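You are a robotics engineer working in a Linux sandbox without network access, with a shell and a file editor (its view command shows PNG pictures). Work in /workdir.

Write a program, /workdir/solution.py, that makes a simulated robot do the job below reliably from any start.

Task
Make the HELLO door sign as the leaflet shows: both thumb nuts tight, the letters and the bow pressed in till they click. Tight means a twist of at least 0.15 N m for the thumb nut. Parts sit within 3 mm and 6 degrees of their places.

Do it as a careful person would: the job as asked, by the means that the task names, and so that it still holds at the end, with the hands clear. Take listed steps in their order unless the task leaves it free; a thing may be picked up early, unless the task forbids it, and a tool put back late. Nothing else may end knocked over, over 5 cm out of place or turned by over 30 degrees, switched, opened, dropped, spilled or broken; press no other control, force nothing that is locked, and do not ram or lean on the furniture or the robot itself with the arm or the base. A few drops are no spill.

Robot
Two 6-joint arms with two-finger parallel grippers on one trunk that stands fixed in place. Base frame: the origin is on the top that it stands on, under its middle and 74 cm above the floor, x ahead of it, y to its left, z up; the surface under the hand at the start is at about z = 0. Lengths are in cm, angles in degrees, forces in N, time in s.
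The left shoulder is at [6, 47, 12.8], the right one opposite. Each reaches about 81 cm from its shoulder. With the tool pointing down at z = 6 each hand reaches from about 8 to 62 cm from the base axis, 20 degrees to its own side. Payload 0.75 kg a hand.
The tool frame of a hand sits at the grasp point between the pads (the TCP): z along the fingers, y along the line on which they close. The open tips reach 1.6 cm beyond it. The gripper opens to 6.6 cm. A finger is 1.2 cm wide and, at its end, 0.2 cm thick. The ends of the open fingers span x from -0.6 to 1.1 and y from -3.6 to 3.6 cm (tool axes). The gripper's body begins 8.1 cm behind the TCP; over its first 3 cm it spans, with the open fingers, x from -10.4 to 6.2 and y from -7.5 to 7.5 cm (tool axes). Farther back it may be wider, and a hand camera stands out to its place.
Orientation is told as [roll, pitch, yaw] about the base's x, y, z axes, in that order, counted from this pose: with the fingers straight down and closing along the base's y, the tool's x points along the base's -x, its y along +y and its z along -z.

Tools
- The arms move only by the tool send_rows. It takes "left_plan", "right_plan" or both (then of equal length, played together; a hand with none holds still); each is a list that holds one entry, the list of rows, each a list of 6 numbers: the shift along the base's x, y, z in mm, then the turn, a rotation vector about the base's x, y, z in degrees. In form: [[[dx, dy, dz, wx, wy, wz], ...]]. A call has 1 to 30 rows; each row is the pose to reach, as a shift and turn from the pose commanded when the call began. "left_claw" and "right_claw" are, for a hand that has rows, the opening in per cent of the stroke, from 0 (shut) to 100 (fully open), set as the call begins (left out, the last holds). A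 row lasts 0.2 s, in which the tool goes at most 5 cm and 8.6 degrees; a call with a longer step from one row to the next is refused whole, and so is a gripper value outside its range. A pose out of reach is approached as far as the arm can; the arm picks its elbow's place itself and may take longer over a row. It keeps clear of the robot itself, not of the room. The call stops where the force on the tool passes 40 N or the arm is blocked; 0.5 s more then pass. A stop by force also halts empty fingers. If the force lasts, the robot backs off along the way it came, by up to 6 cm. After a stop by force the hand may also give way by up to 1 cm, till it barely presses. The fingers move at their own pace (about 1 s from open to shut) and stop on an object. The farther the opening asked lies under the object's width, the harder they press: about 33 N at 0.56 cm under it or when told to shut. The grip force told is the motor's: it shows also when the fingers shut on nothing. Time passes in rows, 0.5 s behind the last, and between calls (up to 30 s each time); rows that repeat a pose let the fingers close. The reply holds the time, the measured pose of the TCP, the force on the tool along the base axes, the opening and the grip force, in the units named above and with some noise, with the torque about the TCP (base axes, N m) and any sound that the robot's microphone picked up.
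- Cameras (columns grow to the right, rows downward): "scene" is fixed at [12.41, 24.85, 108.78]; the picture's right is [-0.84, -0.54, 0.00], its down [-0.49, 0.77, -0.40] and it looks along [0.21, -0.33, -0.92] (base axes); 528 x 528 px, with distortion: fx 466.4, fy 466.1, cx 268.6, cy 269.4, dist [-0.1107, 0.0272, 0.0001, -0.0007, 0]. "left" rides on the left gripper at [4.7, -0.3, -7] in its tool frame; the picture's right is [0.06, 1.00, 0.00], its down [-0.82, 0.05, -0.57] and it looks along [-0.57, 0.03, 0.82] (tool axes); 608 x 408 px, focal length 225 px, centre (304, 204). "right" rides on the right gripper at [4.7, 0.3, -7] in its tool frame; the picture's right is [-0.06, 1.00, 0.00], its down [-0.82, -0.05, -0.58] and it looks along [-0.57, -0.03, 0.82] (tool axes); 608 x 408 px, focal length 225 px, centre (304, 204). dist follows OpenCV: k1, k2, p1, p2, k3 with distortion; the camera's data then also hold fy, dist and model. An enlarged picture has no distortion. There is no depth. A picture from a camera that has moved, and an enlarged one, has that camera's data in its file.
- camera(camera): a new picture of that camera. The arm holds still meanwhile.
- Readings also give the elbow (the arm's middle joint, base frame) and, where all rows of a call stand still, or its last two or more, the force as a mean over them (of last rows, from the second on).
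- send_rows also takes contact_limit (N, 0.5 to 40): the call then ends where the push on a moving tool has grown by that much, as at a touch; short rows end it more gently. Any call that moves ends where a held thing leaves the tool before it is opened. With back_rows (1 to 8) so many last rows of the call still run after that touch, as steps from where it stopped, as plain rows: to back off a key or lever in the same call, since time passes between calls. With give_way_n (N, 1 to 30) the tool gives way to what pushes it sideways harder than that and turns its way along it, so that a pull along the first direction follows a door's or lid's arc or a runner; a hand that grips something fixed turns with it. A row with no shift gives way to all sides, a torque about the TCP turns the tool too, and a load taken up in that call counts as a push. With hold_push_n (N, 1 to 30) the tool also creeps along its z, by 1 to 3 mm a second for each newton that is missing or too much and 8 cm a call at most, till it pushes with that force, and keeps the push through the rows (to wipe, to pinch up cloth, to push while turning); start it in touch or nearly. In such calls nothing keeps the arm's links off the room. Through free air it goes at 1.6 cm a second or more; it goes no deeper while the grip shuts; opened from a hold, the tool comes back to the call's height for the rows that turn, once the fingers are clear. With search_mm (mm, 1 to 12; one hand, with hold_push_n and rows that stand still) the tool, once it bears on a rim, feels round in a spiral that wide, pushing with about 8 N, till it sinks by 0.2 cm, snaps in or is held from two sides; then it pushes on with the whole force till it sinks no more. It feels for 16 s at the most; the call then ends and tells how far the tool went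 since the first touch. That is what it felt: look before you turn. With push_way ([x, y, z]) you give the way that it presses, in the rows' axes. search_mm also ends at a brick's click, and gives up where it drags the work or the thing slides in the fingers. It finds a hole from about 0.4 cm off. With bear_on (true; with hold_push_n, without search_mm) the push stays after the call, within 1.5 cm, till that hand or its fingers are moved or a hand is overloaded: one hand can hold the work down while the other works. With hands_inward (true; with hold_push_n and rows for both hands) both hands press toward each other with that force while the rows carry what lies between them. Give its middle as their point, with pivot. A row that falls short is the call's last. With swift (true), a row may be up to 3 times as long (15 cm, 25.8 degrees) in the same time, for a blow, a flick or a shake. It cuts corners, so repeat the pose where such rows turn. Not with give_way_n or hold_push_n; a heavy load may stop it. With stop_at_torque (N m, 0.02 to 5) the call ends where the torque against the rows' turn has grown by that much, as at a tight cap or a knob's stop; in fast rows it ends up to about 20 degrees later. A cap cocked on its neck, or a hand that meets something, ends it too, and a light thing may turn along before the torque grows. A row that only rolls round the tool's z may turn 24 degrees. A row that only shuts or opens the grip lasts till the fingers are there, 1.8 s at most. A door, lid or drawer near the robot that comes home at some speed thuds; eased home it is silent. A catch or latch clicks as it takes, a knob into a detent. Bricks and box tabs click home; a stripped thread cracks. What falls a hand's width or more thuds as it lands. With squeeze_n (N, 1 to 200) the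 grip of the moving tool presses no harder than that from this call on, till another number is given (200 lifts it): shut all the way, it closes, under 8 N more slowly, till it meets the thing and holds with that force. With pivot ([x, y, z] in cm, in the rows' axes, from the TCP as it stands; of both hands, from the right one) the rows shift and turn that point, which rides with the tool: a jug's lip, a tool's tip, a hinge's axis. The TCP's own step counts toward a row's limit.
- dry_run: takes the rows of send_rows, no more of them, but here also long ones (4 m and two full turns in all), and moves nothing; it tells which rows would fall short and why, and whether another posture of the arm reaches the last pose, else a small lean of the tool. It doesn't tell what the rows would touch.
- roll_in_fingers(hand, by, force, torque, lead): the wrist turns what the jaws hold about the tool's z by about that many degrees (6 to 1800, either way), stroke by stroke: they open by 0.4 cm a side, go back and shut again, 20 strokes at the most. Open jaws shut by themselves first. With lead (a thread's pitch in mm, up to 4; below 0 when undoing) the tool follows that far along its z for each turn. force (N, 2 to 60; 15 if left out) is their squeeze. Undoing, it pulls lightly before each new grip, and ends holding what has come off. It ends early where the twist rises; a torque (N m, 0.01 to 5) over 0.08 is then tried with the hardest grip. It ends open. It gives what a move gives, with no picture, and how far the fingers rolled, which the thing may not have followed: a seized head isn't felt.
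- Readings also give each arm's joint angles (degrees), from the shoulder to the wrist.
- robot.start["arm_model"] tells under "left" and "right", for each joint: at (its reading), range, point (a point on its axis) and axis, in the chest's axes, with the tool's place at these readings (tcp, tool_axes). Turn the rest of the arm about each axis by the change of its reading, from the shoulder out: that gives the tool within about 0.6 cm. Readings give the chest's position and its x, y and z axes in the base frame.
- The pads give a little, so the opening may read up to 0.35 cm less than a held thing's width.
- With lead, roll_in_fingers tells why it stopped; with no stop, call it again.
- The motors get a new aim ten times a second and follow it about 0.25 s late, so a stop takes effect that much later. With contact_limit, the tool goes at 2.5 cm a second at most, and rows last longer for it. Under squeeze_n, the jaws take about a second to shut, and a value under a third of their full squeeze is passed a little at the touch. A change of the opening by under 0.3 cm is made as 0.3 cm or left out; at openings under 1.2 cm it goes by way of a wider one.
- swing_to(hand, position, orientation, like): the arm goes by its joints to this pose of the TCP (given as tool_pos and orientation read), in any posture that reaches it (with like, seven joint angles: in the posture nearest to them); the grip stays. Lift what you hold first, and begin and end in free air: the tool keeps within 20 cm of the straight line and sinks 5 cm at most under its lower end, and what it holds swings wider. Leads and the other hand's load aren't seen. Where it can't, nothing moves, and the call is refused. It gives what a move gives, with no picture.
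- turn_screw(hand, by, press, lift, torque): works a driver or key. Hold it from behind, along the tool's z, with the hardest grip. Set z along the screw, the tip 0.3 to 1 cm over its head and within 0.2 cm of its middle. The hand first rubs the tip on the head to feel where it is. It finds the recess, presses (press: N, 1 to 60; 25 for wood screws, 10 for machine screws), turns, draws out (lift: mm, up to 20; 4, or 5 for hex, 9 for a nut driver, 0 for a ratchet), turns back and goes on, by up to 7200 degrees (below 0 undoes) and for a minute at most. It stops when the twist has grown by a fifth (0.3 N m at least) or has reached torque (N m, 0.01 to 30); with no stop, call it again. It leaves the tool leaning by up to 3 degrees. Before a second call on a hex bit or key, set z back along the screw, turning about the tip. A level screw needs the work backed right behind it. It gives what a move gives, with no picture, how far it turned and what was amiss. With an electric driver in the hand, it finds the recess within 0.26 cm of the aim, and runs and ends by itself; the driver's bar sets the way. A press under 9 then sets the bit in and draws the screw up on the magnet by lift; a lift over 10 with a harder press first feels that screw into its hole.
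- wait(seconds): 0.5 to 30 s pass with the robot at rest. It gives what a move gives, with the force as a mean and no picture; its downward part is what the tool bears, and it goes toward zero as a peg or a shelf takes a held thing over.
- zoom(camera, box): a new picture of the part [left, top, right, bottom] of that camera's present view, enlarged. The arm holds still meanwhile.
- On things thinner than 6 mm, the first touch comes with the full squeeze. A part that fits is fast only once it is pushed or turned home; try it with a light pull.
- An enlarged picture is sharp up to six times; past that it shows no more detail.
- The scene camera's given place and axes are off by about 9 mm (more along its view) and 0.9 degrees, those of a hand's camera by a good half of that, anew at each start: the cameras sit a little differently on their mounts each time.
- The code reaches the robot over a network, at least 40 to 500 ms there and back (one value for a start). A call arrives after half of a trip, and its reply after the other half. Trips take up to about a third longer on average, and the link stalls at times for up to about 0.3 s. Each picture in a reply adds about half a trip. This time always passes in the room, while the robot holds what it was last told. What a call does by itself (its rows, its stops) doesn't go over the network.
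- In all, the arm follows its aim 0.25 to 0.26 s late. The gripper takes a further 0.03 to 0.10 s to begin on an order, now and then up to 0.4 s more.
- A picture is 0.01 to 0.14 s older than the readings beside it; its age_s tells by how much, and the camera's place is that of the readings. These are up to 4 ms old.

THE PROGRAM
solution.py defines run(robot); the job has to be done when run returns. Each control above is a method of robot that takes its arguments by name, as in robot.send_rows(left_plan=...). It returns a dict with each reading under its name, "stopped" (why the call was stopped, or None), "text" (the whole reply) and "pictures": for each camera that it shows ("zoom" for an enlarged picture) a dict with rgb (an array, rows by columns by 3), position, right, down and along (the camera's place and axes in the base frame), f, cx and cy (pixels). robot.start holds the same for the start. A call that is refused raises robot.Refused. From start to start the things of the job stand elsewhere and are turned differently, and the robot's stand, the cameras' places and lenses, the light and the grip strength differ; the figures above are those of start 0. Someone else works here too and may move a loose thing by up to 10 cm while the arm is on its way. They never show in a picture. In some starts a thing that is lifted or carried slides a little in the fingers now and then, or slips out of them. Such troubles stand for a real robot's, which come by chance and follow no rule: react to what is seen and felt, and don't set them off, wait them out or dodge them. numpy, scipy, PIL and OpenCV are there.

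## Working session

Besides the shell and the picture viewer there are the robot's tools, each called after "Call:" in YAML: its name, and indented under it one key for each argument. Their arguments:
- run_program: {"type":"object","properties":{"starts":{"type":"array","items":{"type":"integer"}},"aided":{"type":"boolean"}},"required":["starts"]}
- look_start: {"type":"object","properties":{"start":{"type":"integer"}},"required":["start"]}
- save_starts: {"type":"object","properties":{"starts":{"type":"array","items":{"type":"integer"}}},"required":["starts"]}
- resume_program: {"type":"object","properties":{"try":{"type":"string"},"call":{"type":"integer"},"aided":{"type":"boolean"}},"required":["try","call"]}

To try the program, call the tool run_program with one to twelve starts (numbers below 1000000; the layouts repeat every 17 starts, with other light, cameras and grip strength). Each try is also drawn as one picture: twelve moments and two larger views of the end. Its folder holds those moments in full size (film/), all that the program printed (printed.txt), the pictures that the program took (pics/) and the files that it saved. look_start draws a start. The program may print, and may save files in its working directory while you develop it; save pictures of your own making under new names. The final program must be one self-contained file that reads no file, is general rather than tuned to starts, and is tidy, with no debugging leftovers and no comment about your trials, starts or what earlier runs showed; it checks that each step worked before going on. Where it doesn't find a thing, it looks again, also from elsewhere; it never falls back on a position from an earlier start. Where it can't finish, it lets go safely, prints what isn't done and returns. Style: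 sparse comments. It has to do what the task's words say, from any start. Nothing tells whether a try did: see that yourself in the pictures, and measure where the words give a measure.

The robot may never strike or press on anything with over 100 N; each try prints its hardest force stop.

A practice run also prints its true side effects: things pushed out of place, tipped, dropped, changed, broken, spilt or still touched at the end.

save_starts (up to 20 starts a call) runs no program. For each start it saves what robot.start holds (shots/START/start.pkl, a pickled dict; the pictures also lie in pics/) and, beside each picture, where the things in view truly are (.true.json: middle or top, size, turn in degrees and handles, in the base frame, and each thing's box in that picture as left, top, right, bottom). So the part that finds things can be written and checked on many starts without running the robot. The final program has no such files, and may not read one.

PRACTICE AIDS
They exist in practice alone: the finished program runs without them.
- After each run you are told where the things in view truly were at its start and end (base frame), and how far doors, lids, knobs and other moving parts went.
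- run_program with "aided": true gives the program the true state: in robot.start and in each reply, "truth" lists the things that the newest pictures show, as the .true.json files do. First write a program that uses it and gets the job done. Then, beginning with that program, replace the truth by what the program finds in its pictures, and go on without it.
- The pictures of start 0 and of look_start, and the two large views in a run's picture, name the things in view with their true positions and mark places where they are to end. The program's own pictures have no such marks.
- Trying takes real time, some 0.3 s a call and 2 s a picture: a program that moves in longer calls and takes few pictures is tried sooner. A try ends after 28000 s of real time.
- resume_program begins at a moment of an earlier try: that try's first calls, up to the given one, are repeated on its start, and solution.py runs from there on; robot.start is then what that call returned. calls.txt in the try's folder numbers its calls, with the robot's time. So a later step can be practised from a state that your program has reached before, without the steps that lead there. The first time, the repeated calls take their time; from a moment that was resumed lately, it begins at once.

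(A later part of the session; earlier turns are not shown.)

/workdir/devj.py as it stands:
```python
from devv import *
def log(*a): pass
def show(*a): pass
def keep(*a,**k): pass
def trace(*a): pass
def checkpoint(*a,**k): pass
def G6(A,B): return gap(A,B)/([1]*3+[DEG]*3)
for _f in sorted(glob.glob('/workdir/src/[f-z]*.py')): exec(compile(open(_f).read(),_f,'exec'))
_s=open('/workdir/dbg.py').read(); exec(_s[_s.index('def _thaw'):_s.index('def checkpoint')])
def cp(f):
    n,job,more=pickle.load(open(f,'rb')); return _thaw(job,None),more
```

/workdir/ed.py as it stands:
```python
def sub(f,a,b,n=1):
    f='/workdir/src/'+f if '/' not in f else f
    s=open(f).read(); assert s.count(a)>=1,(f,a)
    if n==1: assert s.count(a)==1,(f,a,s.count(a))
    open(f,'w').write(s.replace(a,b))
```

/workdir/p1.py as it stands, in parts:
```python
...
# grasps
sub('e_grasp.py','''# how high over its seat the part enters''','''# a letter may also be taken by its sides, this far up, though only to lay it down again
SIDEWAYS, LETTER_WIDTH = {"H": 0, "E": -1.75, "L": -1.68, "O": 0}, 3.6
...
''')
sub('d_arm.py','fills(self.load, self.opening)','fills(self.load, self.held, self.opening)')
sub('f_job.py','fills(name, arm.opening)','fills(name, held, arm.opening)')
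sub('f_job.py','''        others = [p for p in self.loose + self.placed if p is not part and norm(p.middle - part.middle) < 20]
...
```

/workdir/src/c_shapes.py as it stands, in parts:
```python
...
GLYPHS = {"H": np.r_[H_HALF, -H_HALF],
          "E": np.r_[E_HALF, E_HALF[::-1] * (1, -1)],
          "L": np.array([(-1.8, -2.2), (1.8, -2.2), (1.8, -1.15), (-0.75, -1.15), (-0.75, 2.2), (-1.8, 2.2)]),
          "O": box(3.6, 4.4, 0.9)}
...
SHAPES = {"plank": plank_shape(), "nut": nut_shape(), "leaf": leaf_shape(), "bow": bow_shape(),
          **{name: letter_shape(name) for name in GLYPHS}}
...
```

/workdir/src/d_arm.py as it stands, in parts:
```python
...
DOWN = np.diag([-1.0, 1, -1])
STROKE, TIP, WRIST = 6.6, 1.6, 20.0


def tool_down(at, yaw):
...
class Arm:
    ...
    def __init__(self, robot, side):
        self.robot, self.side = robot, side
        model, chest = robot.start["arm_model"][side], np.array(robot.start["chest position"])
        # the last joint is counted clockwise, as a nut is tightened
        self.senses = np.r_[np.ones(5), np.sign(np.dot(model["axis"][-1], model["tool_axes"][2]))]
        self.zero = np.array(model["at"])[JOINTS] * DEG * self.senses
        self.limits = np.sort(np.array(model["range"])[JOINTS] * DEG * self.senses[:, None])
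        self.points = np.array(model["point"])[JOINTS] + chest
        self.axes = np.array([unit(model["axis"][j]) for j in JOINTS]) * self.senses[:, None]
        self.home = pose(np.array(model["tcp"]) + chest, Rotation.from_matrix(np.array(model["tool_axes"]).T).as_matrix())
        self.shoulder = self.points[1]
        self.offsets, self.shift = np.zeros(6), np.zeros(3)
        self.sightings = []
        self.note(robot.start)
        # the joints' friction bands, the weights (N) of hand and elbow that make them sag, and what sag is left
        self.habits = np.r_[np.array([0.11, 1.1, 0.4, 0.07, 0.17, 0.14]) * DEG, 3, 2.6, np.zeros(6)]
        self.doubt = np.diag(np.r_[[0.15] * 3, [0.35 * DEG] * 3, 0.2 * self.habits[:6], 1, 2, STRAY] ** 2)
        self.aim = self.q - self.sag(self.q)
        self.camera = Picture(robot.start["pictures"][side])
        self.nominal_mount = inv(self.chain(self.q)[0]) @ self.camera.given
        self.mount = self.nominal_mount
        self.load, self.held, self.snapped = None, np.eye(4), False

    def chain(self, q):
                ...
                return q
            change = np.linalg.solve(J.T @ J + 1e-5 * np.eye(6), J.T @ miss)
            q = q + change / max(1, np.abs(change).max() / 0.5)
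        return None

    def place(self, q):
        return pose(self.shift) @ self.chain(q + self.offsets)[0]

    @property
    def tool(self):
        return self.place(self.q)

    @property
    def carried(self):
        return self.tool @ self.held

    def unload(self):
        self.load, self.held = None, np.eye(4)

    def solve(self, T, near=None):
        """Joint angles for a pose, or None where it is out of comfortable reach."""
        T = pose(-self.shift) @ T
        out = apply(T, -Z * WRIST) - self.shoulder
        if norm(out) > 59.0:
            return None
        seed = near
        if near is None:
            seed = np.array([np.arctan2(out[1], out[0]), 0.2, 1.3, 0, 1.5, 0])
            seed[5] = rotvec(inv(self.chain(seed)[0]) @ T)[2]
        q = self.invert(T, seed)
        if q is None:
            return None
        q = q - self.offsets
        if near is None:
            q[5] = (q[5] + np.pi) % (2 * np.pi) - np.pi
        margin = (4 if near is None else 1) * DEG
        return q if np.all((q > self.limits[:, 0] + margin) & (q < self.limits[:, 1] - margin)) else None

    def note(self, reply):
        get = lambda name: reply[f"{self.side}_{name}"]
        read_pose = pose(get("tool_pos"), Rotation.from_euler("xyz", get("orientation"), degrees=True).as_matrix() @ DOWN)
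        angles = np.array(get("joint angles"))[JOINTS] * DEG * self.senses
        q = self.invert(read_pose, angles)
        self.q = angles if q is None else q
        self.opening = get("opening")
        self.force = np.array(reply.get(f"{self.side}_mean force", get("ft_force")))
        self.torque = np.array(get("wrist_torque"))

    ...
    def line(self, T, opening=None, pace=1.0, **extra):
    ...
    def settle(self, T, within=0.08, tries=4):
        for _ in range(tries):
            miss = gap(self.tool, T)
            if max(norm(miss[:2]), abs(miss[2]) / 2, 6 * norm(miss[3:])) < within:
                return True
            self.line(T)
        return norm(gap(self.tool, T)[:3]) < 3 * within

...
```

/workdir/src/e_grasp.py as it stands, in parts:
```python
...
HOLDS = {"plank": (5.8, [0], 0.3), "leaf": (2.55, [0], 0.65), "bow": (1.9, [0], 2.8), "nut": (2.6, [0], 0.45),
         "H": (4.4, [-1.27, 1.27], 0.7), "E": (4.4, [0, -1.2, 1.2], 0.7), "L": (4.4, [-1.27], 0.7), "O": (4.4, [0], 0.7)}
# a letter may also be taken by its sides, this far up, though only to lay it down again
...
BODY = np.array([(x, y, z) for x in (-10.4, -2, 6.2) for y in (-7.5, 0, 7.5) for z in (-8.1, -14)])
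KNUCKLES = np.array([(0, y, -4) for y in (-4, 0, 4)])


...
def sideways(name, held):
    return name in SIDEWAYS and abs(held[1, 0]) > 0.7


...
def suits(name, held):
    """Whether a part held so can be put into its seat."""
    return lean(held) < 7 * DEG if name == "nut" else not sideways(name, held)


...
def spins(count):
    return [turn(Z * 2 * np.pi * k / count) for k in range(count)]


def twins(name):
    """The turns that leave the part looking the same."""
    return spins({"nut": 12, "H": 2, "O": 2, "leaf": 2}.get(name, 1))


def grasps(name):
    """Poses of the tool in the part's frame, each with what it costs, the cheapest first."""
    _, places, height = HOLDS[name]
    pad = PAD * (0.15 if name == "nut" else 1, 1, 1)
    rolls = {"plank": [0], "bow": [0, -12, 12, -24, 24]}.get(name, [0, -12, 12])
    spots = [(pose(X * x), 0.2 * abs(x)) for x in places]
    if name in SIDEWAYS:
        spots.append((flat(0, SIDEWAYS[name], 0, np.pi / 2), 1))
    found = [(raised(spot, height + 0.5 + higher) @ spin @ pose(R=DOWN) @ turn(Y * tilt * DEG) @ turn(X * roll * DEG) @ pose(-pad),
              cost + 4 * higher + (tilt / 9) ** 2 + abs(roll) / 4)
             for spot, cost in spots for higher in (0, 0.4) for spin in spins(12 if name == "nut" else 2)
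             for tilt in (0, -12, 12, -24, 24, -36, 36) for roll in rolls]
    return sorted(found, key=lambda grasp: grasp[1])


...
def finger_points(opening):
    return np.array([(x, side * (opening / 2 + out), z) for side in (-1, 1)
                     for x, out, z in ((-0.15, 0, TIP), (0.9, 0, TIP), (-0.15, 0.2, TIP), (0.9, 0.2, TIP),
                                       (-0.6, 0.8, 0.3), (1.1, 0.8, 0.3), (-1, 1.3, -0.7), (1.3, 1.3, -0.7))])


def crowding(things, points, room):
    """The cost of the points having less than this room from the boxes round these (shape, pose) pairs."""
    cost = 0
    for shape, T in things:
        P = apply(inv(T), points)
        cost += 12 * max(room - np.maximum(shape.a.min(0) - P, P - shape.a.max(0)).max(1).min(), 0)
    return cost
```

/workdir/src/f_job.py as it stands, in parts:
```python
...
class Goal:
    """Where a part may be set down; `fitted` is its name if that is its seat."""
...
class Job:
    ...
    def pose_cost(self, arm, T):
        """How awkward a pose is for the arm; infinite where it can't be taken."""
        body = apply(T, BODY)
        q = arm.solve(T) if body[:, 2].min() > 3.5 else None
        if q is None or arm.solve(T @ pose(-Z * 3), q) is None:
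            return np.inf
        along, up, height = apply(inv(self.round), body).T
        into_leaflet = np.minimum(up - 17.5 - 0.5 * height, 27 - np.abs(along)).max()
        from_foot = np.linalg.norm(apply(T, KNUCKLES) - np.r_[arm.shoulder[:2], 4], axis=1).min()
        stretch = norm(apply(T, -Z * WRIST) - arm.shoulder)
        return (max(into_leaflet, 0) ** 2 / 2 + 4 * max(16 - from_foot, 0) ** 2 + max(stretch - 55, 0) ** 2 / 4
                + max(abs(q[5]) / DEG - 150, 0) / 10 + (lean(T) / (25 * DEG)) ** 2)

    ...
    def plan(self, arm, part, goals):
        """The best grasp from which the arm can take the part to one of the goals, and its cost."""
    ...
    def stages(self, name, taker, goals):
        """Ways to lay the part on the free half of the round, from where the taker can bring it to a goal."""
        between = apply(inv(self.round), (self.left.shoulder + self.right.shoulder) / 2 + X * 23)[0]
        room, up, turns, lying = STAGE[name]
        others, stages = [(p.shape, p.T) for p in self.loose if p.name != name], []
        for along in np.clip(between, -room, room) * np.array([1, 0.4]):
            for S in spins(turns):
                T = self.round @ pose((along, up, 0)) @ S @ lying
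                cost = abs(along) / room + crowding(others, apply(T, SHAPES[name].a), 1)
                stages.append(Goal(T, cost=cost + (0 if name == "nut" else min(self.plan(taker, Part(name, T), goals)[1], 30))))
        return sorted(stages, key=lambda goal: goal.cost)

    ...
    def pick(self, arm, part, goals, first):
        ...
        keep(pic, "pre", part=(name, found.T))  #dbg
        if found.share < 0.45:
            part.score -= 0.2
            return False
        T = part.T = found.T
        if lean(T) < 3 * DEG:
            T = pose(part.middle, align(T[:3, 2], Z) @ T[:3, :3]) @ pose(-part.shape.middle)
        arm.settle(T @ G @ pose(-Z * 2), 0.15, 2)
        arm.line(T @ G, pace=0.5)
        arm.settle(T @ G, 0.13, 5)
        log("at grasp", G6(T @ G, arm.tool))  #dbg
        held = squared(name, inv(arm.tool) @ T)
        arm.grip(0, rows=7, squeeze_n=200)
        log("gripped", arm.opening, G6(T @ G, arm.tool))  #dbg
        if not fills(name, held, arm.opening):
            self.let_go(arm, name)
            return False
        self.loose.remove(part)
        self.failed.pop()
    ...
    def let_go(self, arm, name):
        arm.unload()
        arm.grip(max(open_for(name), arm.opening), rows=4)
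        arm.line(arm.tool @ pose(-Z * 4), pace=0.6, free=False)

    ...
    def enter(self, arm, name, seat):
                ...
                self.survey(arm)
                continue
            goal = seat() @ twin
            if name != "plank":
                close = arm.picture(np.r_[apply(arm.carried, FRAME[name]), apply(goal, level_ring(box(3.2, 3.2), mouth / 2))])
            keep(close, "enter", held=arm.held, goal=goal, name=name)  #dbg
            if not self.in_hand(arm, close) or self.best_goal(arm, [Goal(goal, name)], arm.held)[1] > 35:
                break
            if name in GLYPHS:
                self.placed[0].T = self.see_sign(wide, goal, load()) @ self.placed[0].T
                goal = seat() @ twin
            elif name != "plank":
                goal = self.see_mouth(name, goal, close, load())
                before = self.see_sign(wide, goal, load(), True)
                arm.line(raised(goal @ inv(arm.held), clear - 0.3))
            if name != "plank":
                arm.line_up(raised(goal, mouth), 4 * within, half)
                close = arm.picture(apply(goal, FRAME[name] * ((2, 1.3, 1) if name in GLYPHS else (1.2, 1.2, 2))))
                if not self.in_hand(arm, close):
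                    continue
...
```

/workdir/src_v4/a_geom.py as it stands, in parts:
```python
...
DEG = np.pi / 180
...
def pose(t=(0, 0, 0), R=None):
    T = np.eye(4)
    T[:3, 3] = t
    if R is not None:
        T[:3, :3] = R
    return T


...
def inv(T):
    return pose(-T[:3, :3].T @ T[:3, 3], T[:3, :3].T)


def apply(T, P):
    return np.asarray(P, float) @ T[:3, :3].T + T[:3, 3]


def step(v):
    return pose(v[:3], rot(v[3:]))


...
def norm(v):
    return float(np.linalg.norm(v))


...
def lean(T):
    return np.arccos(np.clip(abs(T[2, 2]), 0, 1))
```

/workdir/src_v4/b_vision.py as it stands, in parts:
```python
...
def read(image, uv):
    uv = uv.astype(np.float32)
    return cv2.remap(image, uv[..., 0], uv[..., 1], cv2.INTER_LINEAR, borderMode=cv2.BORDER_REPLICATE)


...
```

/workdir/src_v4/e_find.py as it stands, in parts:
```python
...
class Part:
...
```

View /workdir/runs/029_start32/film.png

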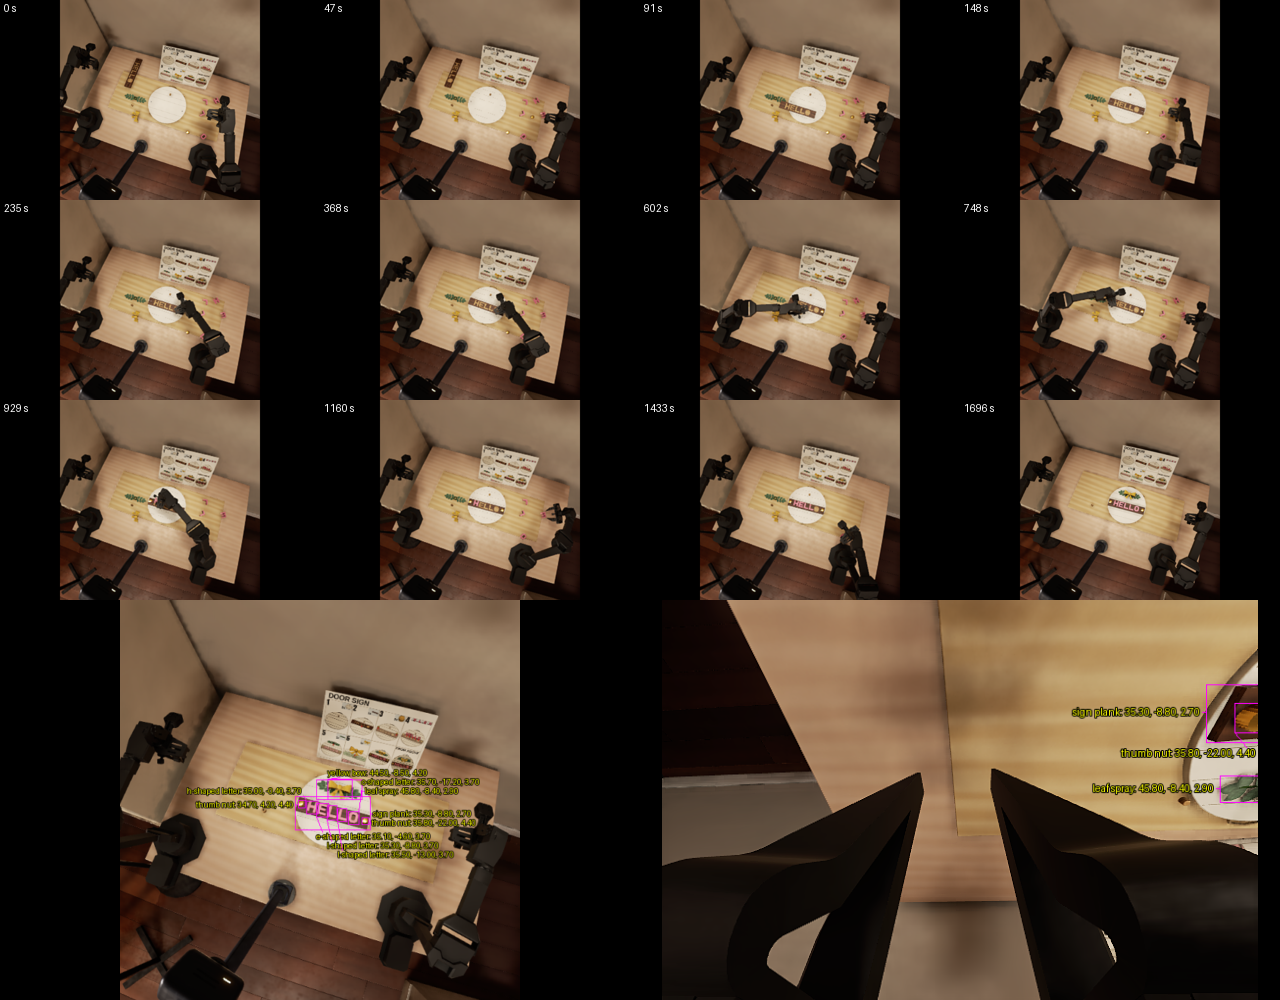

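```bash
cd /workdir && grep -nE "checkpoint|inspect|pre-grasp|staged|out of reach, approached as far as the arm can:|ENTERED|gripped|SLIP" runs/029_start32/log.txt | cut -c1-190 | awk 'NR>14' | head -120
```

```text
37:[81 159s] checkpoint held1
46:[95 180s] ENTERED nut 0 [ 0.03 -0.03  0.66 -0.29 -0.14 -0.42]
67:[180 383s] checkpoint step2
68:[183 387s] inspect nut [ 21.83 -28.46   1.7 ] [('nut', 0.91, array([ 21.93, -28.74,   2.39]), 4)]
69:[185 390s] pre-grasp nut 0.3 0.93 [-0.16 -0.13 -0.22 -4.32 -1.    3.73] 1.0 2.16 [0. 0. 0.]
71:[188 396s] gripped 2.45 [ 0.06  0.05 -0.03  0.08  0.02 -0.11]
73:[195 409s] staged [ 0.1   0.07 -0.05 -0.25  0.07  0.02]
74:[201 425s] inspect nut [30.22 -3.99  3.2 ] [('nut', 0.93, array([30.28, -4.03,  3.08]), 1)]
75:[203 430s] pre-grasp nut 3.2 0.98 [-0.03 -0.07  0.16 -1.29 -1.8  10.9 ] 1.3 3.24 [-11.72  -3.14  29.89]
77:[208 439s] gripped 2.56 [ 0.03  0.03 -0.14 -0.29  0.17 -0.08]
78:[209 441s] checkpoint held2
82:[220 458s] staged [ 0.   -0.08 -0.01  0.15  0.01  0.23]
83:[225 468s] inspect nut [30.14 -4.09  3.16] [('nut', 0.94, array([30.17, -4.03,  3.17]), 1)]
84:[227 472s] pre-grasp nut 3.2 0.97 [-0.04 -0.08  0.06 -0.4  -1.76 -1.42] 1.3 3.23 [-11.72  -3.14  29.89]
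86:[231 480s] gripped 2.56 [ 0.03 -0.14 -0.14 -0.   -0.03  0.06]
87:[232 482s] checkpoint held2
91:[243 498s] staged [ 0.05 -0.06  0.01  0.12  0.2   0.13]
92:[248 508s] inspect nut [30.08 -4.09  3.16] [('nut', 0.93, array([30.09, -3.96,  3.23]), 2)]
93:[250 513s] pre-grasp nut 3.2 0.97 [-0.02 -0.15  0.04 -1.53 -2.15 -0.11] 1.3 3.26 [-11.72  -3.14  29.89]
95:[256 523s] gripped 2.57 [-0.01 -0.08 -0.12  0.19  0.08  0.05]
96:[257 525s] checkpoint held2
100:[268 542s] staged [ 0.01 -0.01 -0.34  0.17  0.   -0.01]
101:[273 552s] inspect nut [30.08 -3.99  3.49] [('nut', 0.93, array([30.13, -3.96,  3.23]), 1)]
102:[275 558s] pre-grasp nut 3.2 0.96 [-0.05 -0.05  0.03 -0.39 -1.62  0.36] 1.2 3.26 [-11.72  -3.14  29.89]
104:[279 565s] gripped 2.58 [ 0.05 -0.08 -0.05  0.09 -0.03  0.01]
105:[280 567s] checkpoint held2
109:[291 584s] staged [-0.06 -0.03  0.02  0.14  0.07  0.14]
110:[296 594s] inspect nut [30.17 -4.03  3.16] [('nut', 0.94, array([30.17, -3.97,  3.15]), 2)]
111:[298 598s] pre-grasp nut 3.2 0.97 [-0.02 -0.06  0.11 -1.05 -2.55 -4.12] 1.2 3.25 [-11.72  -3.14  29.89]
113:[301 604s] gripped 2.56 [ 0.05 -0.13 -0.13 -0.   -0.03  0.1 ]
114:[302 606s] checkpoint held2
123:[318 629s] ENTERED nut 0 [-0.08 -0.    0.7   0.14  0.49  0.  ]
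146:[406 824s] checkpoint step3
147:[409 832s] inspect H [ 53.94 -45.2    1.22] [('H', 0.94, array([ 54.33, -45.23,   1.6 ]), 2)]
148:[411 834s] pre-grasp H 2.5 0.93 [ 0.02 -0.02 -0.08  2.07  0.59 -0.34] 0.6 1.52 [-18.82   0.   179.01]
150:[415 842s] gripped 4.28 [ 0.13 -0.08  0.24 -0.09 -0.07  0.05]
151:[416 844s] checkpoint held3
219:[510 1081s] staged [-0.02  0.09 -0.01 -0.01 -0.08  0.3 ]
220:[515 1088s] inspect H [28.71 -4.8   2.93] [('H', 0.95, array([28.78, -4.61,  2.73]), 1)]
221:[517 1091s] pre-grasp H 2.5 0.93 [-0.06  0.02  0.14 -0.37  0.23  0.19] 1.1 2.87 [ 0. 12.  0.]
223:[521 1098s] gripped 4.28 [ 0.03  0.05 -0.31  0.02 -0.11 -0.02]
224:[522 1100s] checkpoint held3
233:[535 1124s] ENTERED H 0 [ 0.04  0.06  0.1   0.12 -0.16 -0.15]
240:[547 1142s] checkpoint step4
241:[551 1152s] inspect E [ 43.95 -53.56   1.21] [('E', 0.9, array([ 44.27, -53.33,   1.32]), 26)]
242:[554 1160s] pre-grasp E 1.4 0.87 [-0.06  0.14  0.01  2.77  7.56  0.97] 17.6 1.33 [  0.   0. 180.]
244:[560 1171s] gripped 4.28 [-0.   -0.09 -0.05  0.19 -0.11 -0.17]
245:[561 1173s] checkpoint held4
257:[577 1217s] ENTERED E 0 [ 0.13 -0.14 -0.01  0.42  0.49  0.63]
265:[592 1239s] checkpoint step5
266:[595 1244s] inspect L [ 50.18 -36.14   1.49] [('L', 0.96, array([ 50.25, -36.02,   1.61]), 4)]
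267:[597 1248s] pre-grasp L 0.3 0.93 [-0.06 -0.   -0.02 -0.4   3.64  0.03] 0.5 1.58 [0. 0. 0.]
269:[601 1255s] gripped 4.3 [-0.08 -0.06 -0.05  0.2  -0.05 -0.12]
270:[602 1257s] checkpoint held5
278:[614 1279s] ENTERED L 0 [ 0.08  0.03  0.07  0.11 -0.57 -0.26]
285:[626 1296s] checkpoint step6
286:[629 1303s] inspect L [ 40.07 -35.4    1.75] [('L', 0.93, array([ 40.08, -35.64,   1.81]), 2)]
287:[631 1306s] pre-grasp L 0.3 0.94 [-0.06  0.05 -0.17  1.13  0.61 -0.62] 0.9 1.63 [0. 0. 0.]
289:[635 1313s] gripped 4.3 [-0.    0.04  0.17 -0.13  0.15  0.1 ]
290:[636 1315s] checkpoint held6
298:[649 1337s] ENTERED L 0 [ 0.08  0.05  0.14 -0.31 -0.33  0.  ]
305:[660 1353s] checkpoint step7
306:[663 1360s] inspect O [ 22.27 -41.07   0.97] [('O', 0.91, array([ 22.62, -41.14,   1.41]), 9)]
307:[665 1363s] pre-grasp O 1.7 0.87 [-0.04 -0.02  0.15 -7.4  -2.72 -1.51] 0.9 1.56 [0. 0. 0.]
308:[668 1368s]   <send_rows> right hand out of reach, approached as far as the arm can: row 1 (row 1: the arm would meet the robot's body; short by 0.5 cm and 0.0 degrees)
310:[669 1369s]   <send_rows> right hand out of reach, approached as far as the arm can: row 1 (row 1: the arm would meet the robot's body; short by 1.7 cm and 1.0 degrees)
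312:[670 1370s]   <send_rows> right hand out of reach, approached as far as the arm can: row 1 (row 1: the arm would meet the robot's body; short by 1.6 cm and 1.0 degrees)
314:[671 1370s]   <send_rows> right hand out of reach, approached as far as the arm can: row 1 (row 1: the arm would meet the robot's body; short by 1.7 cm and 1.0 degrees)
316:[672 1371s]   <send_rows> right hand out of reach, approached as far as the arm can: row 1 (row 1: the arm would meet the robot's body; short by 1.7 cm and 1.0 degrees)
318:[673 1372s]   <send_rows> right hand out of reach, approached as far as the arm can: row 1 (row 1: the arm would meet the robot's body; short by 1.7 cm and 1.0 degrees)
321:[674 1375s] gripped 0.0 [ 0.06  0.1  -1.08 -0.63  0.54 -0.12]
322:[679 1382s] inspect O [ 22.53 -41.17   1.56] [('O', 0.94, array([ 22.63, -41.17,   1.41]), 8)]
323:[682 1391s] pre-grasp O 1.5 0.84 [-0.1   0.19  0.16 -6.21 -2.53 -1.47] 1.0 1.6 [  0.   0. 180.]
324:[683 1393s]   <send_rows> right hand out of reach, approached as far as the arm can: row 5 (row 5: the arm would meet the robot's body; short by 0.3 cm and 1.0 degrees)
326:[684 1394s]   <send_rows> right hand out of reach, approached as far as the arm can: row 1 (row 1: the arm would meet the robot's body; short by 0.4 cm and 2.0 degrees)
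328:[685 1395s]   <send_rows> right hand out of reach, approached as far as the arm can: row 1 (row 1: the arm would meet the robot's body; short by 1.7 cm and 1.0 degrees)
330:[686 1396s]   <send_rows> right hand out of reach, approached as far as the arm can: row 1 (row 1: the arm would meet the robot's body; short by 2.8 cm and 2.0 degrees)
332:[687 1397s]   <send_rows> right hand out of reach, approached as far as the arm can: row 1 (row 1: the arm would meet the robot's body; short by 2.9 cm and 2.0 degrees)
334:[688 1398s]   <send_rows> right hand out of reach, approached as far as the arm can: row 1 (row 1: the arm would meet the robot's body; short by 2.8 cm and 2.0 degrees)
336:[689 1398s]   <send_rows> right hand out of reach, approached as far as the arm can: row 1 (row 1: the arm would meet the robot's body; short by 2.9 cm and 2.0 degrees)
338:[690 1399s]   <send_rows> right hand out of reach, approached as far as the arm can: row 1 (row 1: the arm would meet the robot's body; short by 3.0 cm and 2.0 degrees)
341:[691 1402s] gripped 0.0 [ 0.08  0.09 -2.3   0.9   0.05 -0.14]
342:[697 1415s] inspect O [ 22.34 -41.14   1.6 ] [('O', 0.92, array([ 22.64, -41.16,   1.4 ]), 3)]
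343:[699 1418s] pre-grasp O 0.0 0.88 [-0.05  0.04  0.16 -1.01 -2.16  1.51] 0.3 1.56 [0. 0. 0.]
344:[701 1421s]   <send_rows> right hand out of reach, approached as far as the arm can: row 1 (row 1: the arm would meet the robot's body; short by 0.8 cm and 1.0 degrees)
346:[702 1422s]   <send_rows> right hand out of reach, approached as far as the arm can: row 1 (row 1: the arm would meet the robot's body; short by 2.0 cm and 2.0 degrees)
348:[703 1423s]   <send_rows> right hand out of reach, approached as far as the arm can: row 1 (row 1: the arm would meet the robot's body; short by 2.1 cm and 2.0 degrees)
350:[704 1424s]   <send_rows> right hand out of reach, approached as far as the arm can: row 1 (row 1: the arm would meet the robot's body; short by 2.1 cm and 2.0 degrees)
352:[705 1424s]   <send_rows> right hand out of reach, approached as far as the arm can: row 1 (row 1: the arm would meet the robot's body; short by 2.0 cm and 2.0 degrees)
354:[706 1425s]   <send_rows> right hand out of reach, approached as far as the arm can: row 1 (row 1: the arm would meet the robot's body; short by 2.0 cm and 2.0 degrees)
357:[707 1428s] gripped 0.0 [ 0.04 -0.01 -1.43  0.09 -0.16  0.17]
358:[713 1442s] inspect O [ 22.55 -41.19   1.56] [('O', 0.95, array([ 22.25, -41.19,   1.34]), 1)]
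359:[716 1450s] pre-grasp O 2.3 0.87 [ 0.11 -0.26  0.3  -1.17 -0.29  0.11] 0.0 1.64 [ 0. 12.  0.]
361:[720 1457s] gripped 4.35 [-0.1   0.03 -0.18  0.22 -0.31  0.14]
362:[721 1459s] checkpoint held7
370:[735 1483s] ENTERED O 0 [ 0.03  0.03  0.16 -0.46 -0.55  0.1 ]
374:[739 1488s] checkpoint step8
375:[743 1499s] inspect leaf [35.69 19.39  2.71] [('leaf', 0.89, array([35.87, 19.66,  2.09]), 0)]
376:[745 1501s] pre-grasp leaf 3.5 0.83 [ 0.01  0.08 -0.25 -0.07 -0.35  0.01] 0.4 1.84 [0. 0. 0.]
378:[751 1512s] gripped 2.48 [ 0.12  0.07  0.15 -0.08 -0.02 -0.19]
380:[759 1530s] staged [-0.12  0.13 -0.03 -0.07  0.02 -0.14]
381:[765 1546s] inspect leaf [29.81 -2.14  2.86] [('leaf', 0.85, array([29.59, -2.13,  3.2 ]), 1)]
382:[767 1549s] pre-grasp leaf 2.3 0.84 [-0.03 -0.01 -0.15  0.97  0.63 -0.  ] 0.6 3.05 [-18.82   0.   179.01]
384:[770 1555s] gripped 2.48 [-0.01 -0.03 -0.04  0.1  -0.11 -0.06]
385:[771 1557s] checkpoint held8
395:[782 1572s] ENTERED leaf 0 [-0.08 -0.06  1.   -0.05  0.43 -0.07]
398:[786 1577s] checkpoint step9
399:[790 1590s] inspect bow [21.84 14.46  2.59] [('bow', 0.89, array([21.55, 14.2 ,  3.43]), 36)]
400:[792 1596s] inspect bow [21.55 14.2   3.43] [('bow', 0.89, array([21.58, 14.2 ,  3.48]), 36)]
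401:[794 1600s] pre-grasp bow 7.5 0.82 [ 0.31  0.04 -0.09  0.    0.3  -0.15] 36.5 3.21 [-18.82   0.   179.01]
403:[803 1615s] gripped 1.17 [-0.1  -0.04 -0.27  0.17 -0.22 -0.18]
405:[810 1628s] staged [ 0.07  0.11  0.04  0.17  0.06 -0.15]
406:[817 1646s] inspect bow [28.39 -5.15  4.19] [('bow', 0.91, array([28.33, -4.97,  4.31]), 24)]
407:[819 1650s] pre-grasp bow 3.4 0.92 [-0.02  0.02  0.07  0.4   0.55 -0.36] 24.5 4.36 [ 0. 12.  0.]
409:[823 1657s] gripped 1.17 [ 0.   -0.03 -0.15  0.05  0.04  0.16]
410:[824 1659s] checkpoint held9
419:[837 1685s] ENTERED bow 0 [-0.02  0.04  1.25 -0.15 -0.44  0.19]
```

```bash
cd /workdir && sed -n '1,14p;74,84p;110,123p;147,233p' runs/029_start32/log.txt | cut -c1-150
```

```text
[2 0s] survey 0.99 [38.32 -6.96  3.14] -90.47
[7 9s] right mount 1.0 [ 0.16 -0.51  0.07  0.   -0.01 -0.01]
[8 9s] right round 0.99 364 [ 1.99 -1.5   0.05 -2.33  1.77 -2.45] [0.09 0.15 0.08]
[10 14s] right round 1.0 284 [-0.06 -0.02 -0.01 -0.19  0.08  0.  ] [0.11 0.27 0.1 ]
[12 19s] right round 0.99 336 [ 0.06 -0.08 -0.04  0.02 -0.05  0.01] [0.18 0.15 0.07]
[12 19s] right offsets [ 1.06  0.12 -0.03 -3.02 -0.22 -0.9 ] [0.97 2.28 0.  ]
[17 30s] left mount 1.0 [ 0.2   0.55  0.66 -0.    0.01  0.  ]
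[18 30s] left round 0.9 275 [ 1.91 -1.31 -0.08  0.21  0.45 -0.7 ] [0.19 0.15 0.11]
[20 35s] left round 0.97 160 [-0.06 -0.06  0.13 -0.75  0.32  0.1 ] [0.69 0.51 0.22]
[22 41s] left round 0.99 161 [ 0.21  0.07 -0.04  0.09 -0.31 -0.04] [0.25 0.21 0.13]
[22 41s] left offsets [ 0.02  0.1  -0.1   0.2  -0.51 -0.65] [ 1.13  2.18 -0.04]
[22 41s] checkpoint step0
[24 47s] known [('plank', 0.93, array([57.9, 29.5,  1.4])), ('leaf', 0.88, array([35.7, 19.4,  2.7])), ('bow', 0.89, array([21.8, 14.5,  2.6]))]
[26 52s] inspect plank [57.86 29.47  1.43] [('plank', 0.86, array([57.64, 29.56,  1.4 ]), 4)]
[201 425s] inspect nut [30.22 -3.99  3.2 ] [('nut', 0.93, array([30.28, -4.03,  3.08]), 1)]
[203 430s] pre-grasp nut 3.2 0.98 [-0.03 -0.07  0.16 -1.29 -1.8  10.9 ] 1.3 3.24 [-11.72  -3.14  29.89]
[207 437s] at grasp [ 0.    0.   -0.01 -0.09  0.1   0.04]
[208 439s] gripped 2.56 [ 0.03  0.03 -0.14 -0.29  0.17 -0.08]
[209 441s] checkpoint held2
[213 447s] round 0.98 84 [ 0.12 -0.19 -0.01  0.    0.03 -2.08] [0.05 0.04 0.06 0.16 0.17 0.2 ]
[214 447s] in hand nut 0.93 171 [-0.04  0.13 -0.18  6.67  2.42  0.13] [0.4  0.34 0.39]
[217 452s] in hand nut 0.92 94 [ 0.01  0.02 -0.    0.49 -0.41  1.91] [1.01 0.81 0.92]
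[220 458s] staged [ 0.   -0.08 -0.01  0.15  0.01  0.23]
[225 468s] inspect nut [30.14 -4.09  3.16] [('nut', 0.94, array([30.17, -4.03,  3.17]), 1)]
[227 472s] pre-grasp nut 3.2 0.97 [-0.04 -0.08  0.06 -0.4  -1.76 -1.42] 1.3 3.23 [-11.72  -3.14  29.89]
[296 594s] inspect nut [30.17 -4.03  3.16] [('nut', 0.94, array([30.17, -3.97,  3.15]), 2)]
[298 598s] pre-grasp nut 3.2 0.97 [-0.02 -0.06  0.11 -1.05 -2.55 -4.12] 1.2 3.25 [-11.72  -3.14  29.89]
[300 602s] at grasp [ 0.06 -0.09 -0.06 -0.1   0.05 -0.02]
[301 604s] gripped 2.56 [ 0.05 -0.13 -0.13 -0.   -0.03  0.1 ]
[302 606s] checkpoint held2
[306 612s] round 0.97 90 [-0.   -0.01 -0.01 -0.01  0.   -0.02] [0.05 0.04 0.05 0.16 0.17 0.19]
[307 612s] in hand nut 0.74 171 [-0.07  0.08 -0.17  5.29  1.6  -1.14] [0.55 0.51 0.54]
[307 612s] mouth 0.86 28 [-0.04 -0.02  0.   -0.    0.   -0.  ] [0.01 0.01 0.03 0.11 0.11 0.11]
[307 612s] sign 0.97 367 [ 0.02 -0.1  -0.11 -0.04 -0.17  0.05] [0.01 0.01 0.02 0.1  0.09 0.08]
[310 617s] in hand nut 0.92 232 [-0.03  0.04 -0.01  2.12  1.74  0.84] [0.25 0.22 0.26]
[311 617s] sign 0.94 679 [ 0.03 -0.07 -0.05  0.1  -0.18 -0.03] [0.01 0.01 0.02 0.09 0.09 0.07]
[311 617s] HOVER nut [ 0.    0.02  0.05  0.    0.   -0.08]
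[318 629s] PECK nut 0.2 [36.83  6.13] [ 2.5 -3.1  1.9]
[318 629s] ENTERED nut 0 [-0.08 -0.    0.7   0.14  0.49  0.  ]
[409 832s] inspect H [ 53.94 -45.2    1.22] [('H', 0.94, array([ 54.33, -45.23,   1.6 ]), 2)]
[411 834s] pre-grasp H 2.5 0.93 [ 0.02 -0.02 -0.08  2.07  0.59 -0.34] 0.6 1.52 [-18.82   0.   179.01]
[414 840s] at grasp [ 0.11 -0.06  0.22 -0.09 -0.07  0.06]
[415 842s] gripped 4.28 [ 0.13 -0.08  0.24 -0.09 -0.07  0.05]
[416 844s] checkpoint held3
[420 853s] round 0.98 294 [-0.08 -0.28  0.03 -0.06 -0.13  0.24] [0.01 0.01 0.01 0.07 0.09 0.06]
[421 853s] in hand H 0.88 593 [ 0.   -0.02  0.15 -0.44  0.34 -0.37] [0.21 0.1  0.07]
[421 853s] sign 0.91 435 [-0.11 -0.01 -0.09  0.    0.16  0.06] [0.01 0.01 0.02 0.11 0.08 0.05]
[424 856s] in hand H 0.96 319 [-0.    0.   -0.02 -0.22 -0.17  0.01] [0.48 0.23 0.14]
[424 856s] sign 0.85 359 [-0.   -0.04 -0.03 -0.01  0.06 -0.02] [0.02 0.   0.01 0.11 0.09 0.04]
[424 856s] HOVER H [-0.   -0.04 -0.03  0.    0.   -0.02]
[428 863s] PECK H -0.04 [36.52  1.62] [-1.  -1.7  1.8]
[429 865s] PECK H -0.04 [36.53  1.63] [-6.  -9.1  1.3]
[430 883s]   <send_rows> the right tool went since the first touch: [0.06, 0.04, -0.19]
[431 884s] felt [-5.6 -8.2 -1.3]
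[431 884s] PECK H -0.36 [37.43  1.93] [-5.6 -8.2 -1.3]
[434 888s] round 0.99 298 [-0.34  0.35  0.01 -0.07 -0.12  0.66] [0.01 0.01 0.01 0.07 0.09 0.06]
[435 888s] in hand H 0.88 586 [-0.    0.    0.01  0.35 -0.02 -0.06] [0.22 0.1  0.07]
[435 888s] sign 0.95 483 [-0.01 -0.   -0.01 -0.    0.16 -0.  ] [0.01 0.01 0.02 0.11 0.08 0.04]
[438 892s] in hand H 0.92 318 [ 0.02 -0.    0.05 -0.22 -0.32  0.12] [0.46 0.25 0.15]
[438 892s] sign 0.81 383 [ 0.02 -0.   -0.03 -0.01  0.07 -0.  ] [0.02 0.   0.01 0.11 0.09 0.04]
[438 892s] HOVER H [ 0.02 -0.   -0.03  0.    0.   -0.  ]
[447 907s] PECK H 0.06 [36.81  1.87] [-5.  -7.2 -0.7]
[448 908s] PECK H 0.08 [36.81  1.89] [-7.3 -6.4 -0.7]
[449 926s]   <send_rows> the right tool went since the first touch: [-0.31, -0.23, 0.0]
[450 927s] felt [-2.9 -3.8  0. ]
[450 927s] PECK H -0.32 [37.01  1.74] [-2.9 -3.8  0. ]
[453 931s] round 0.99 295 [-0.03 -0.03  0.   -0.05 -0.14  1.82] [0.01 0.01 0.01 0.07 0.09 0.06]
[454 931s] in hand H 0.87 585 [-0.03  0.01 -0.04  0.43  0.45  0.  ] [0.21 0.1  0.07]
[454 931s] sign 0.97 470 [-0.01  0.   -0.   -0.01  0.16 -0.  ] [0.01 0.01 0.02 0.11 0.08 0.04]
[456 933s] in hand H 0.94 319 [ 0.01 -0.    0.02 -0.09 -0.15 -0.03] [0.46 0.23 0.14]
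[456 933s] sign 0.83 363 [ 0.02 -0.01 -0.   -0.    0.05  0.03] [0.02 0.   0.01 0.11 0.09 0.04]
[456 933s] HOVER H [ 0.02 -0.01 -0.    0.    0.    0.03]
[459 938s] PECK H 0.09 [36.52  1.8 ] [-3.4 -5.3  0.5]
[460 940s] PECK H 0.1 [36.54  1.82] [-1.9 -3.6  4.5]
[461 958s]   <send_rows> the right tool went since the first touch: [-0.22, 0.01, 0.02]
[462 959s] felt [ 4.3  5.2 -1.9]
[462 959s] PECK H 0.03 [36.35  1.88] [ 4.3  5.2 -1.9]
[465 963s] round 0.98 285 [-0.03 -0.17  0.01 -0.07 -0.11 -0.15] [0.01 0.01 0.01 0.08 0.1  0.06]
[466 963s] in hand H 0.9 585 [-0.02  0.   -0.02 -0.01  0.58  0.11] [0.2  0.11 0.06]
[466 963s] sign 0.92 448 [ 0.01 -0.    0.02  0.01  0.15  0.01] [0.01 0.01 0.02 0.11 0.08 0.05]
[468 965s] in hand H 0.93 317 [ 0.01 -0.03  0.04 -0.55 -0.34 -0.03] [0.49 0.25 0.15]
[468 965s] sign 0.82 353 [-0.01 -0.03 -0.04 -0.01  0.06  0.04] [0.01 0.   0.01 0.11 0.09 0.04]
[468 965s] HOVER H [-0.01 -0.03 -0.04  0.    0.    0.04]
[472 972s] PECK H -0.06 [36.29  1.86] [-1.9 -2.2  1.4]
[473 974s] PECK H -0.05 [36.32  1.95] [1.4 1.  7.9]
[474 991s]   <send_rows> the right tool went since the first touch: [0.15, -0.35, -0.16]
[475 992s] felt [-2.5 -5.4 -3.3]
[475 992s] PECK H -0.1 [36.33  1.69] [-2.5 -5.4 -3.3]
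[478 996s] round 0.98 280 [ 0.2   0.29 -0.01 -0.05 -0.13  1.62] [0.01 0.01 0.01 0.08 0.1  0.07]
[479 996s] in hand H 0.89 584 [-0.02  0.04 -0.01  0.59  0.29 -0.17] [0.22 0.11 0.07]
[479 996s] sign 0.93 455 [-0.   -0.    0.01 -0.    0.15  0.03] [0.01 0.01 0.02 0.11 0.08 0.05]
[481 998s] in hand H 0.94 314 [-0.   -0.   -0.03 -0.37 -0.17 -0.01] [0.47 0.24 0.13]
[481 998s] sign 0.85 356 [ 0.02  0.   -0.03 -0.    0.05 -0.05] [0.02 0.   0.01 0.11 0.09 0.04]
[481 998s] HOVER H [ 0.02  0.   -0.03  0.    0.   -0.05]
[483 1002s] PECK H 0.07 [36.39  1.57] [ 0.3 -1.  -0.3]
[484 1004s] PECK H 0.09 [36.41  1.59] [0.  0.2 4.6]
[485 1021s]   <send_rows> the right tool went since the first touch: [0.02, -0.24, -0.02]
[486 1022s] felt [-1.8 -6.  -1.1]
[486 1022s] PECK H -0.01 [36.33  1.74] [-1.8 -6.  -1.1]
[489 1026s] round 0.96 280 [-0.15 -0.18 -0.01 -0.08 -0.11 -0.46] [0.01 0.01 0.02 0.09 0.11 0.07]
[490 1026s] in hand H 0.89 593 [0.   0.01 0.02 0.45 0.23 0.15] [0.22 0.1  0.06]
[490 1026s] sign 0.92 469 [-0.    0.   -0.    0.01  0.16 -0.01] [0.01 0.01 0.02 0.11 0.08 0.05]
[492 1029s] in hand H 0.93 312 [ 0.01 -0.02  0.02 -0.66 -0.48 -0.04] [0.46 0.25 0.15]
[492 1029s] sign 0.87 361 [-0.02  0.01 -0.02 -0.    0.06 -0.01] [0.02 0.   0.01 0.11 0.09 0.04]
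[492 1029s] HOVER H [-0.02  0.01 -0.02  0.    0.   -0.01]
[500 1042s] PECK H -0.03 [36.27  1.74] [-6.3 -9.7 -1.2]
[501 1044s] PECK H 0.07 [36.27  1.78] [-6.  -7.8  1.2]
[502 1061s]   <send_rows> the right tool went since the first touch: [-0.14, -0.01, 0.0]
[503 1062s] felt [ 5.1  5.7 -1.3]
[503 1062s] PECK H 0.02 [36.17  1.82] [ 5.1  5.7 -1.3]
[507 1075s] in hand H 0.97 218 [-0.02  0.02 -0.04  0.42  0.5   0.09] [0.76 0.41 0.23]
[510 1081s] staged [-0.02  0.09 -0.01 -0.01 -0.08  0.3 ]
[515 1088s] inspect H [28.71 -4.8   2.93] [('H', 0.95, array([28.78, -4.61,  2.73]), 1)]
[517 1091s] pre-grasp H 2.5 0.93 [-0.06  0.02  0.14 -0.37  0.23  0.19] 1.1 2.87 [ 0. 12.  0.]
[520 1096s] at grasp [ 0.05  0.09 -0.08 -0.08 -0.01 -0.04]
[521 1098s] gripped 4.28 [ 0.03  0.05 -0.31  0.02 -0.11 -0.02]
[522 1100s] checkpoint held3
[527 1113s] round 0.98 292 [ 0.05 -0.15  0.02 -0.05 -0.13  0.51] [0.01 0.01 0.01 0.08 0.1  0.06]
[528 1113s] in hand H 0.94 581 [-0.11 -0.   -0.06  0.17 -0.7   0.15] [0.2  0.13 0.05]
[528 1113s] sign 0.92 469 [-0.01  0.   -0.01  0.01 -0.14 -0.02] [0.01 0.01 0.02 0.11 0.08 0.05]
[530 1115s] in hand H 0.97 312 [-0.01  0.01  0.    0.57  0.09  0.04] [0.5  0.31 0.14]
[530 1115s] sign 0.88 394 [-0.01 -0.02 -0.01  0.01 -0.08 -0.02] [0.01 0.   0.01 0.11 0.09 0.04]
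[530 1115s] HOVER H [-0.01 -0.02 -0.01  0.    0.   -0.02]
[534 1122s] PECK H 0.03 [36.01  1.72] [-1.  -2.6  0.5]
[535 1124s] PECK H 0.34 [36.07  1.67] [-0.4  0.4  3.3]
[535 1124s] ENTERED H 0 [ 0.04  0.06  0.1   0.12 -0.16 -0.15]
```

```bash
cd /workdir && cat > an9.py <<'E'
from devj import *
import sys
rows=[]
for d in sorted(sum((glob.glob(f'runs/{r}_start*') for r in sys.argv[1:]),[])):
    L=open(d+'/log.txt').read().split('\n')
    for f in sorted(glob.glob(d+'/k*_enter.pkl')):
        _,m=pickle.load(open(f,'rb')); n=int(f.split('/k')[1][:4])
        if m['name'] not in GLYPHS: continue
        seq=[l for l in L if l and int(l[1:].split()[0])>=n]
        held=m['held']; dep=[]; ok=False; first=True
        for l in seq:
            if ' in hand ' in l:
                if dep: break
                v=np.array(l.split('[')[2].split(']')[0].split(),float); held=held@step(v*([1]*3+[DEG]*3))
            if ' PECK ' in l: dep.append(float(l.split()[4]))
            if ' ENTERED ' in l: ok=True; break
        tip=apply(inv(held),finger_points(4.3))[:,2].min()
        rows.append((tip,m['name'],dep,ok,d[5:]))
rows.sort()
for r in rows[:24]: print('%.2f'%r[0],*r[1:])
t=np.array([r[0] for r in rows]); n=np.array([len(r[2]) if r[3] else 9 for r in rows])
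for a,b in ((0,.35),(.35,.5),(.5,.6),(.6,.7),(.7,.8),(.8,1),(1,2)):
    s=(t>=a)&(t<b); print(a,b,s.sum(),[(k,int((n[s]==k).sum())) for k in (1,2,3,9)])
E
python3 an9.py 026 029
```

```text
0.17 H [-0.03, 0.07, 0.02] False 029_start32
0.18 H [-0.06, -0.05, -0.1] False 029_start32
0.20 H [0.06, 0.08, -0.32] False 029_start32
0.22 H [0.07, 0.09, -0.01] False 029_start32
0.22 H [0.09, 0.1, 0.03] False 029_start32
0.25 H [-0.04, -0.04, -0.36] False 029_start32
0.38 L [-0.04, 0.24] True 026_start8
0.41 L [0.06, 0.08, 0.39] True 026_start14
0.43 L [0.3] True 029_start32
0.45 L [0.01, 0.0, 0.03] False 026_start14
0.45 O [0.13, 0.35] True 029_start21
0.45 E [0.04, 0.07, 0.32] True 029_start21
0.46 E [0.11, 0.38] True 029_start23
0.46 L [0.32] True 026_start1
0.46 L [0.05, 0.35] True 029_start25
0.48 L [0.02, 0.04, 0.41] True 026_start14
0.49 L [0.27] True 029_start18
0.51 L [0.33] True 029_start20
0.51 L [0.01, 0.34] True 029_start18
0.52 O [0.34] True 026_start11
0.52 L [0.38] True 029_start27
0.52 H [0.09, 0.36] True 026_start12
0.53 H [0.02, 0.34] True 029_start27
0.54 E [0.25] True 029_start25
0 0.35 6 [(1, 0), (2, 0), (3, 0), (9, 6)]
0.35 0.5 11 [(1, 3), (2, 4), (3, 3), (9, 1)]
0.5 0.6 29 [(1, 10), (2, 12), (3, 7), (9, 0)]
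0.6 0.7 39 [(1, 15), (2, 11), (3, 13), (9, 0)]
0.7 0.8 18 [(1, 4), (2, 8), (3, 6), (9, 0)]
0.8 1 17 [(1, 6), (2, 5), (3, 6), (9, 0)]
1 2 1 [(1, 0), (2, 1), (3, 0), (9, 0)]
```

```bash
cd /workdir && cat > p2.py <<'E'
from ed import sub
sub('e_grasp.py','''"H": (4.4, [-1.27, 1.27], 0.7), "E": (4.4, [0, -1.2, 1.2], 0.7), "L": (4.4, [-1.27], 0.7), "O": (4.4, [0], 0.7)}''',
'''"H": (4.4, [-1.27, 1.27], 0.85), "E": (4.4, [0, -1.2, 1.2], 0.85), "L": (4.4, [-1.27], 0.85), "O": (4.4, [0], 0.85)}''')
sub('e_grasp.py','''    return lean(held) < 7 * DEG if name == "nut" else not sideways(name, held)
''','''    if name in GLYPHS:
        return not sideways(name, held) and apply(inv(held), finger_points(HOLDS[name][0]))[:, 2].min() > 0.36
    return name != "nut" or lean(held) < 7 * DEG
''')
sub('e_grasp.py','''{"plank": [0], "bow"''','''{"plank": [0], "nut": [0], "bow"''')
sub('e_grasp.py','''for higher in (0, 0.4)''','''for higher in (0, 0.5 if name == "nut" else 0.3)''')
sub('e_grasp.py','''KNUCKLES = np.array([(0, y, -4) for y in (-4, 0, 4)])
''','')
sub('d_arm.py','''STROKE, TIP, WRIST = 6.6, 1.6, 20.0
''','''STROKE, TIP, WRIST = 6.6, 1.6, 20.0
KNUCKLES = np.array([(0, y, -4) for y in (-4, 0, 4)])
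''')
sub('d_arm.py','''        self.shoulder = self.points[1]
''','')
sub('d_arm.py','''    @property
    def tool(self):''','''    @property
    def shoulder(self):
        return self.points[1] + self.shift

    @property
    def tool(self):''')
sub('d_arm.py','''        T = pose(-self.shift) @ T
        out = apply(T, -Z * WRIST) - self.shoulder
        if norm(out) > 59.0:
            return None
        seed = near
''','''        out = apply(T, -Z * WRIST) - self.shoulder
        if norm(out) > 59.0:
            return None
        T, seed = pose(-self.shift) @ T, near
''')
sub('d_arm.py','''    def note(self, reply):''','''    def from_foot(self, q):
        """How far the hand is from the middle of the arm's own foot."""
        return np.linalg.norm(apply(self.chain(q)[0], KNUCKLES) - np.r_[self.points[1, :2], 4], axis=1).min()

    def note(self, reply):''')
sub('f_job.py','''        from_foot = np.linalg.norm(apply(T, KNUCKLES) - np.r_[arm.shoulder[:2], 4], axis=1).min()
''','')
sub('f_job.py','max(16 - from_foot, 0)','max(16 - arm.from_foot(q), 0)')
sub('f_job.py','''            for S in spins(turns):
                T = self.round @ pose((along, up, 0)) @ S @ lying
                cost = abs(along) / room + crowding(others, apply(T, SHAPES[name].a), 1)
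                stages.append(Goal(T, cost=cost + (0 if name == "nut" else min(self.plan(taker, Part(name, T), goals)[1], 30))))
''','''            for S in spins(turns)[:turns // len(twins(name))]:
                T = self.round @ pose((along, up, 0)) @ S @ lying
                cost = abs(along) / room + crowding(others, apply(T, SHAPES[name].a), 1)
                cost += min(self.plan(taker, Part(name, T), goals)[1], 30)
                stages += [Goal(T @ twin, cost=cost) for twin in twins(name)]
''')
sub('f_job.py','''        arm.line(T @ G, pace=0.5)
        arm.settle(T @ G, 0.13, 5)
''','''        if not (arm.line(T @ G, pace=0.5) and arm.settle(T @ G, 0.13, 5)):
            log("blocked", G6(T @ G, arm.tool))  #dbg
            self.let_go(arm, name)
            return False
''')
E
python3 p2.py && cat > g_t2.py <<'E'
from devj import *
j,m=cp('runs/029_start32/cp_step7.pkl')
for a in (j.left,j.right): a.__dict__.pop('shoulder',None)
a=j.right
F=open('runs/029_start32/log.pkl','rb'); R=[]
while True:
    try: R.append(pickle.load(F))
    except EOFError: break
for n in (667,668,669,673,683,684,690,701,706,719,720):
    a.note(R[n][2]); print(n,round(a.from_foot(a.q),1),a.tool[:3,3].round(1))
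E
python3 g_t2.py; grep -h "at grasp" runs/029_start*/log.txt runs/026_start*/log.txt | sed 's/.*at grasp \[//;s/\]//' | python3 -c "
import sys,numpy as np
A=np.array([l.split() for l in sys.stdin],float); d=np.linalg.norm(A[:,:3],axis=1); print(len(d),np.sort(d)[-10:].round(2))"
```

```text
667 14.9 [ 22.6 -40.8   5.2]
668 14.8 [ 22.7 -40.8   4.7]
669 14.8 [ 22.7 -40.8   4.6]
673 14.7 [ 22.6 -40.9   4.5]
683 14.6 [ 22.3 -41.4   5.4]
684 14.6 [ 22.3 -41.4   5.4]
690 14.5 [ 22.2 -41.4   5.4]
701 14.9 [ 22.9 -40.9   4.6]
706 14.8 [ 22.8 -40.9   4.5]
719 15.1 [ 22.9 -40.6   3.1]
720 15.2 [ 22.9 -40.6   3.1]
328 [0.26 0.26 0.27 0.28 0.28 0.4  1.11 1.45 2.31 3.27]
```

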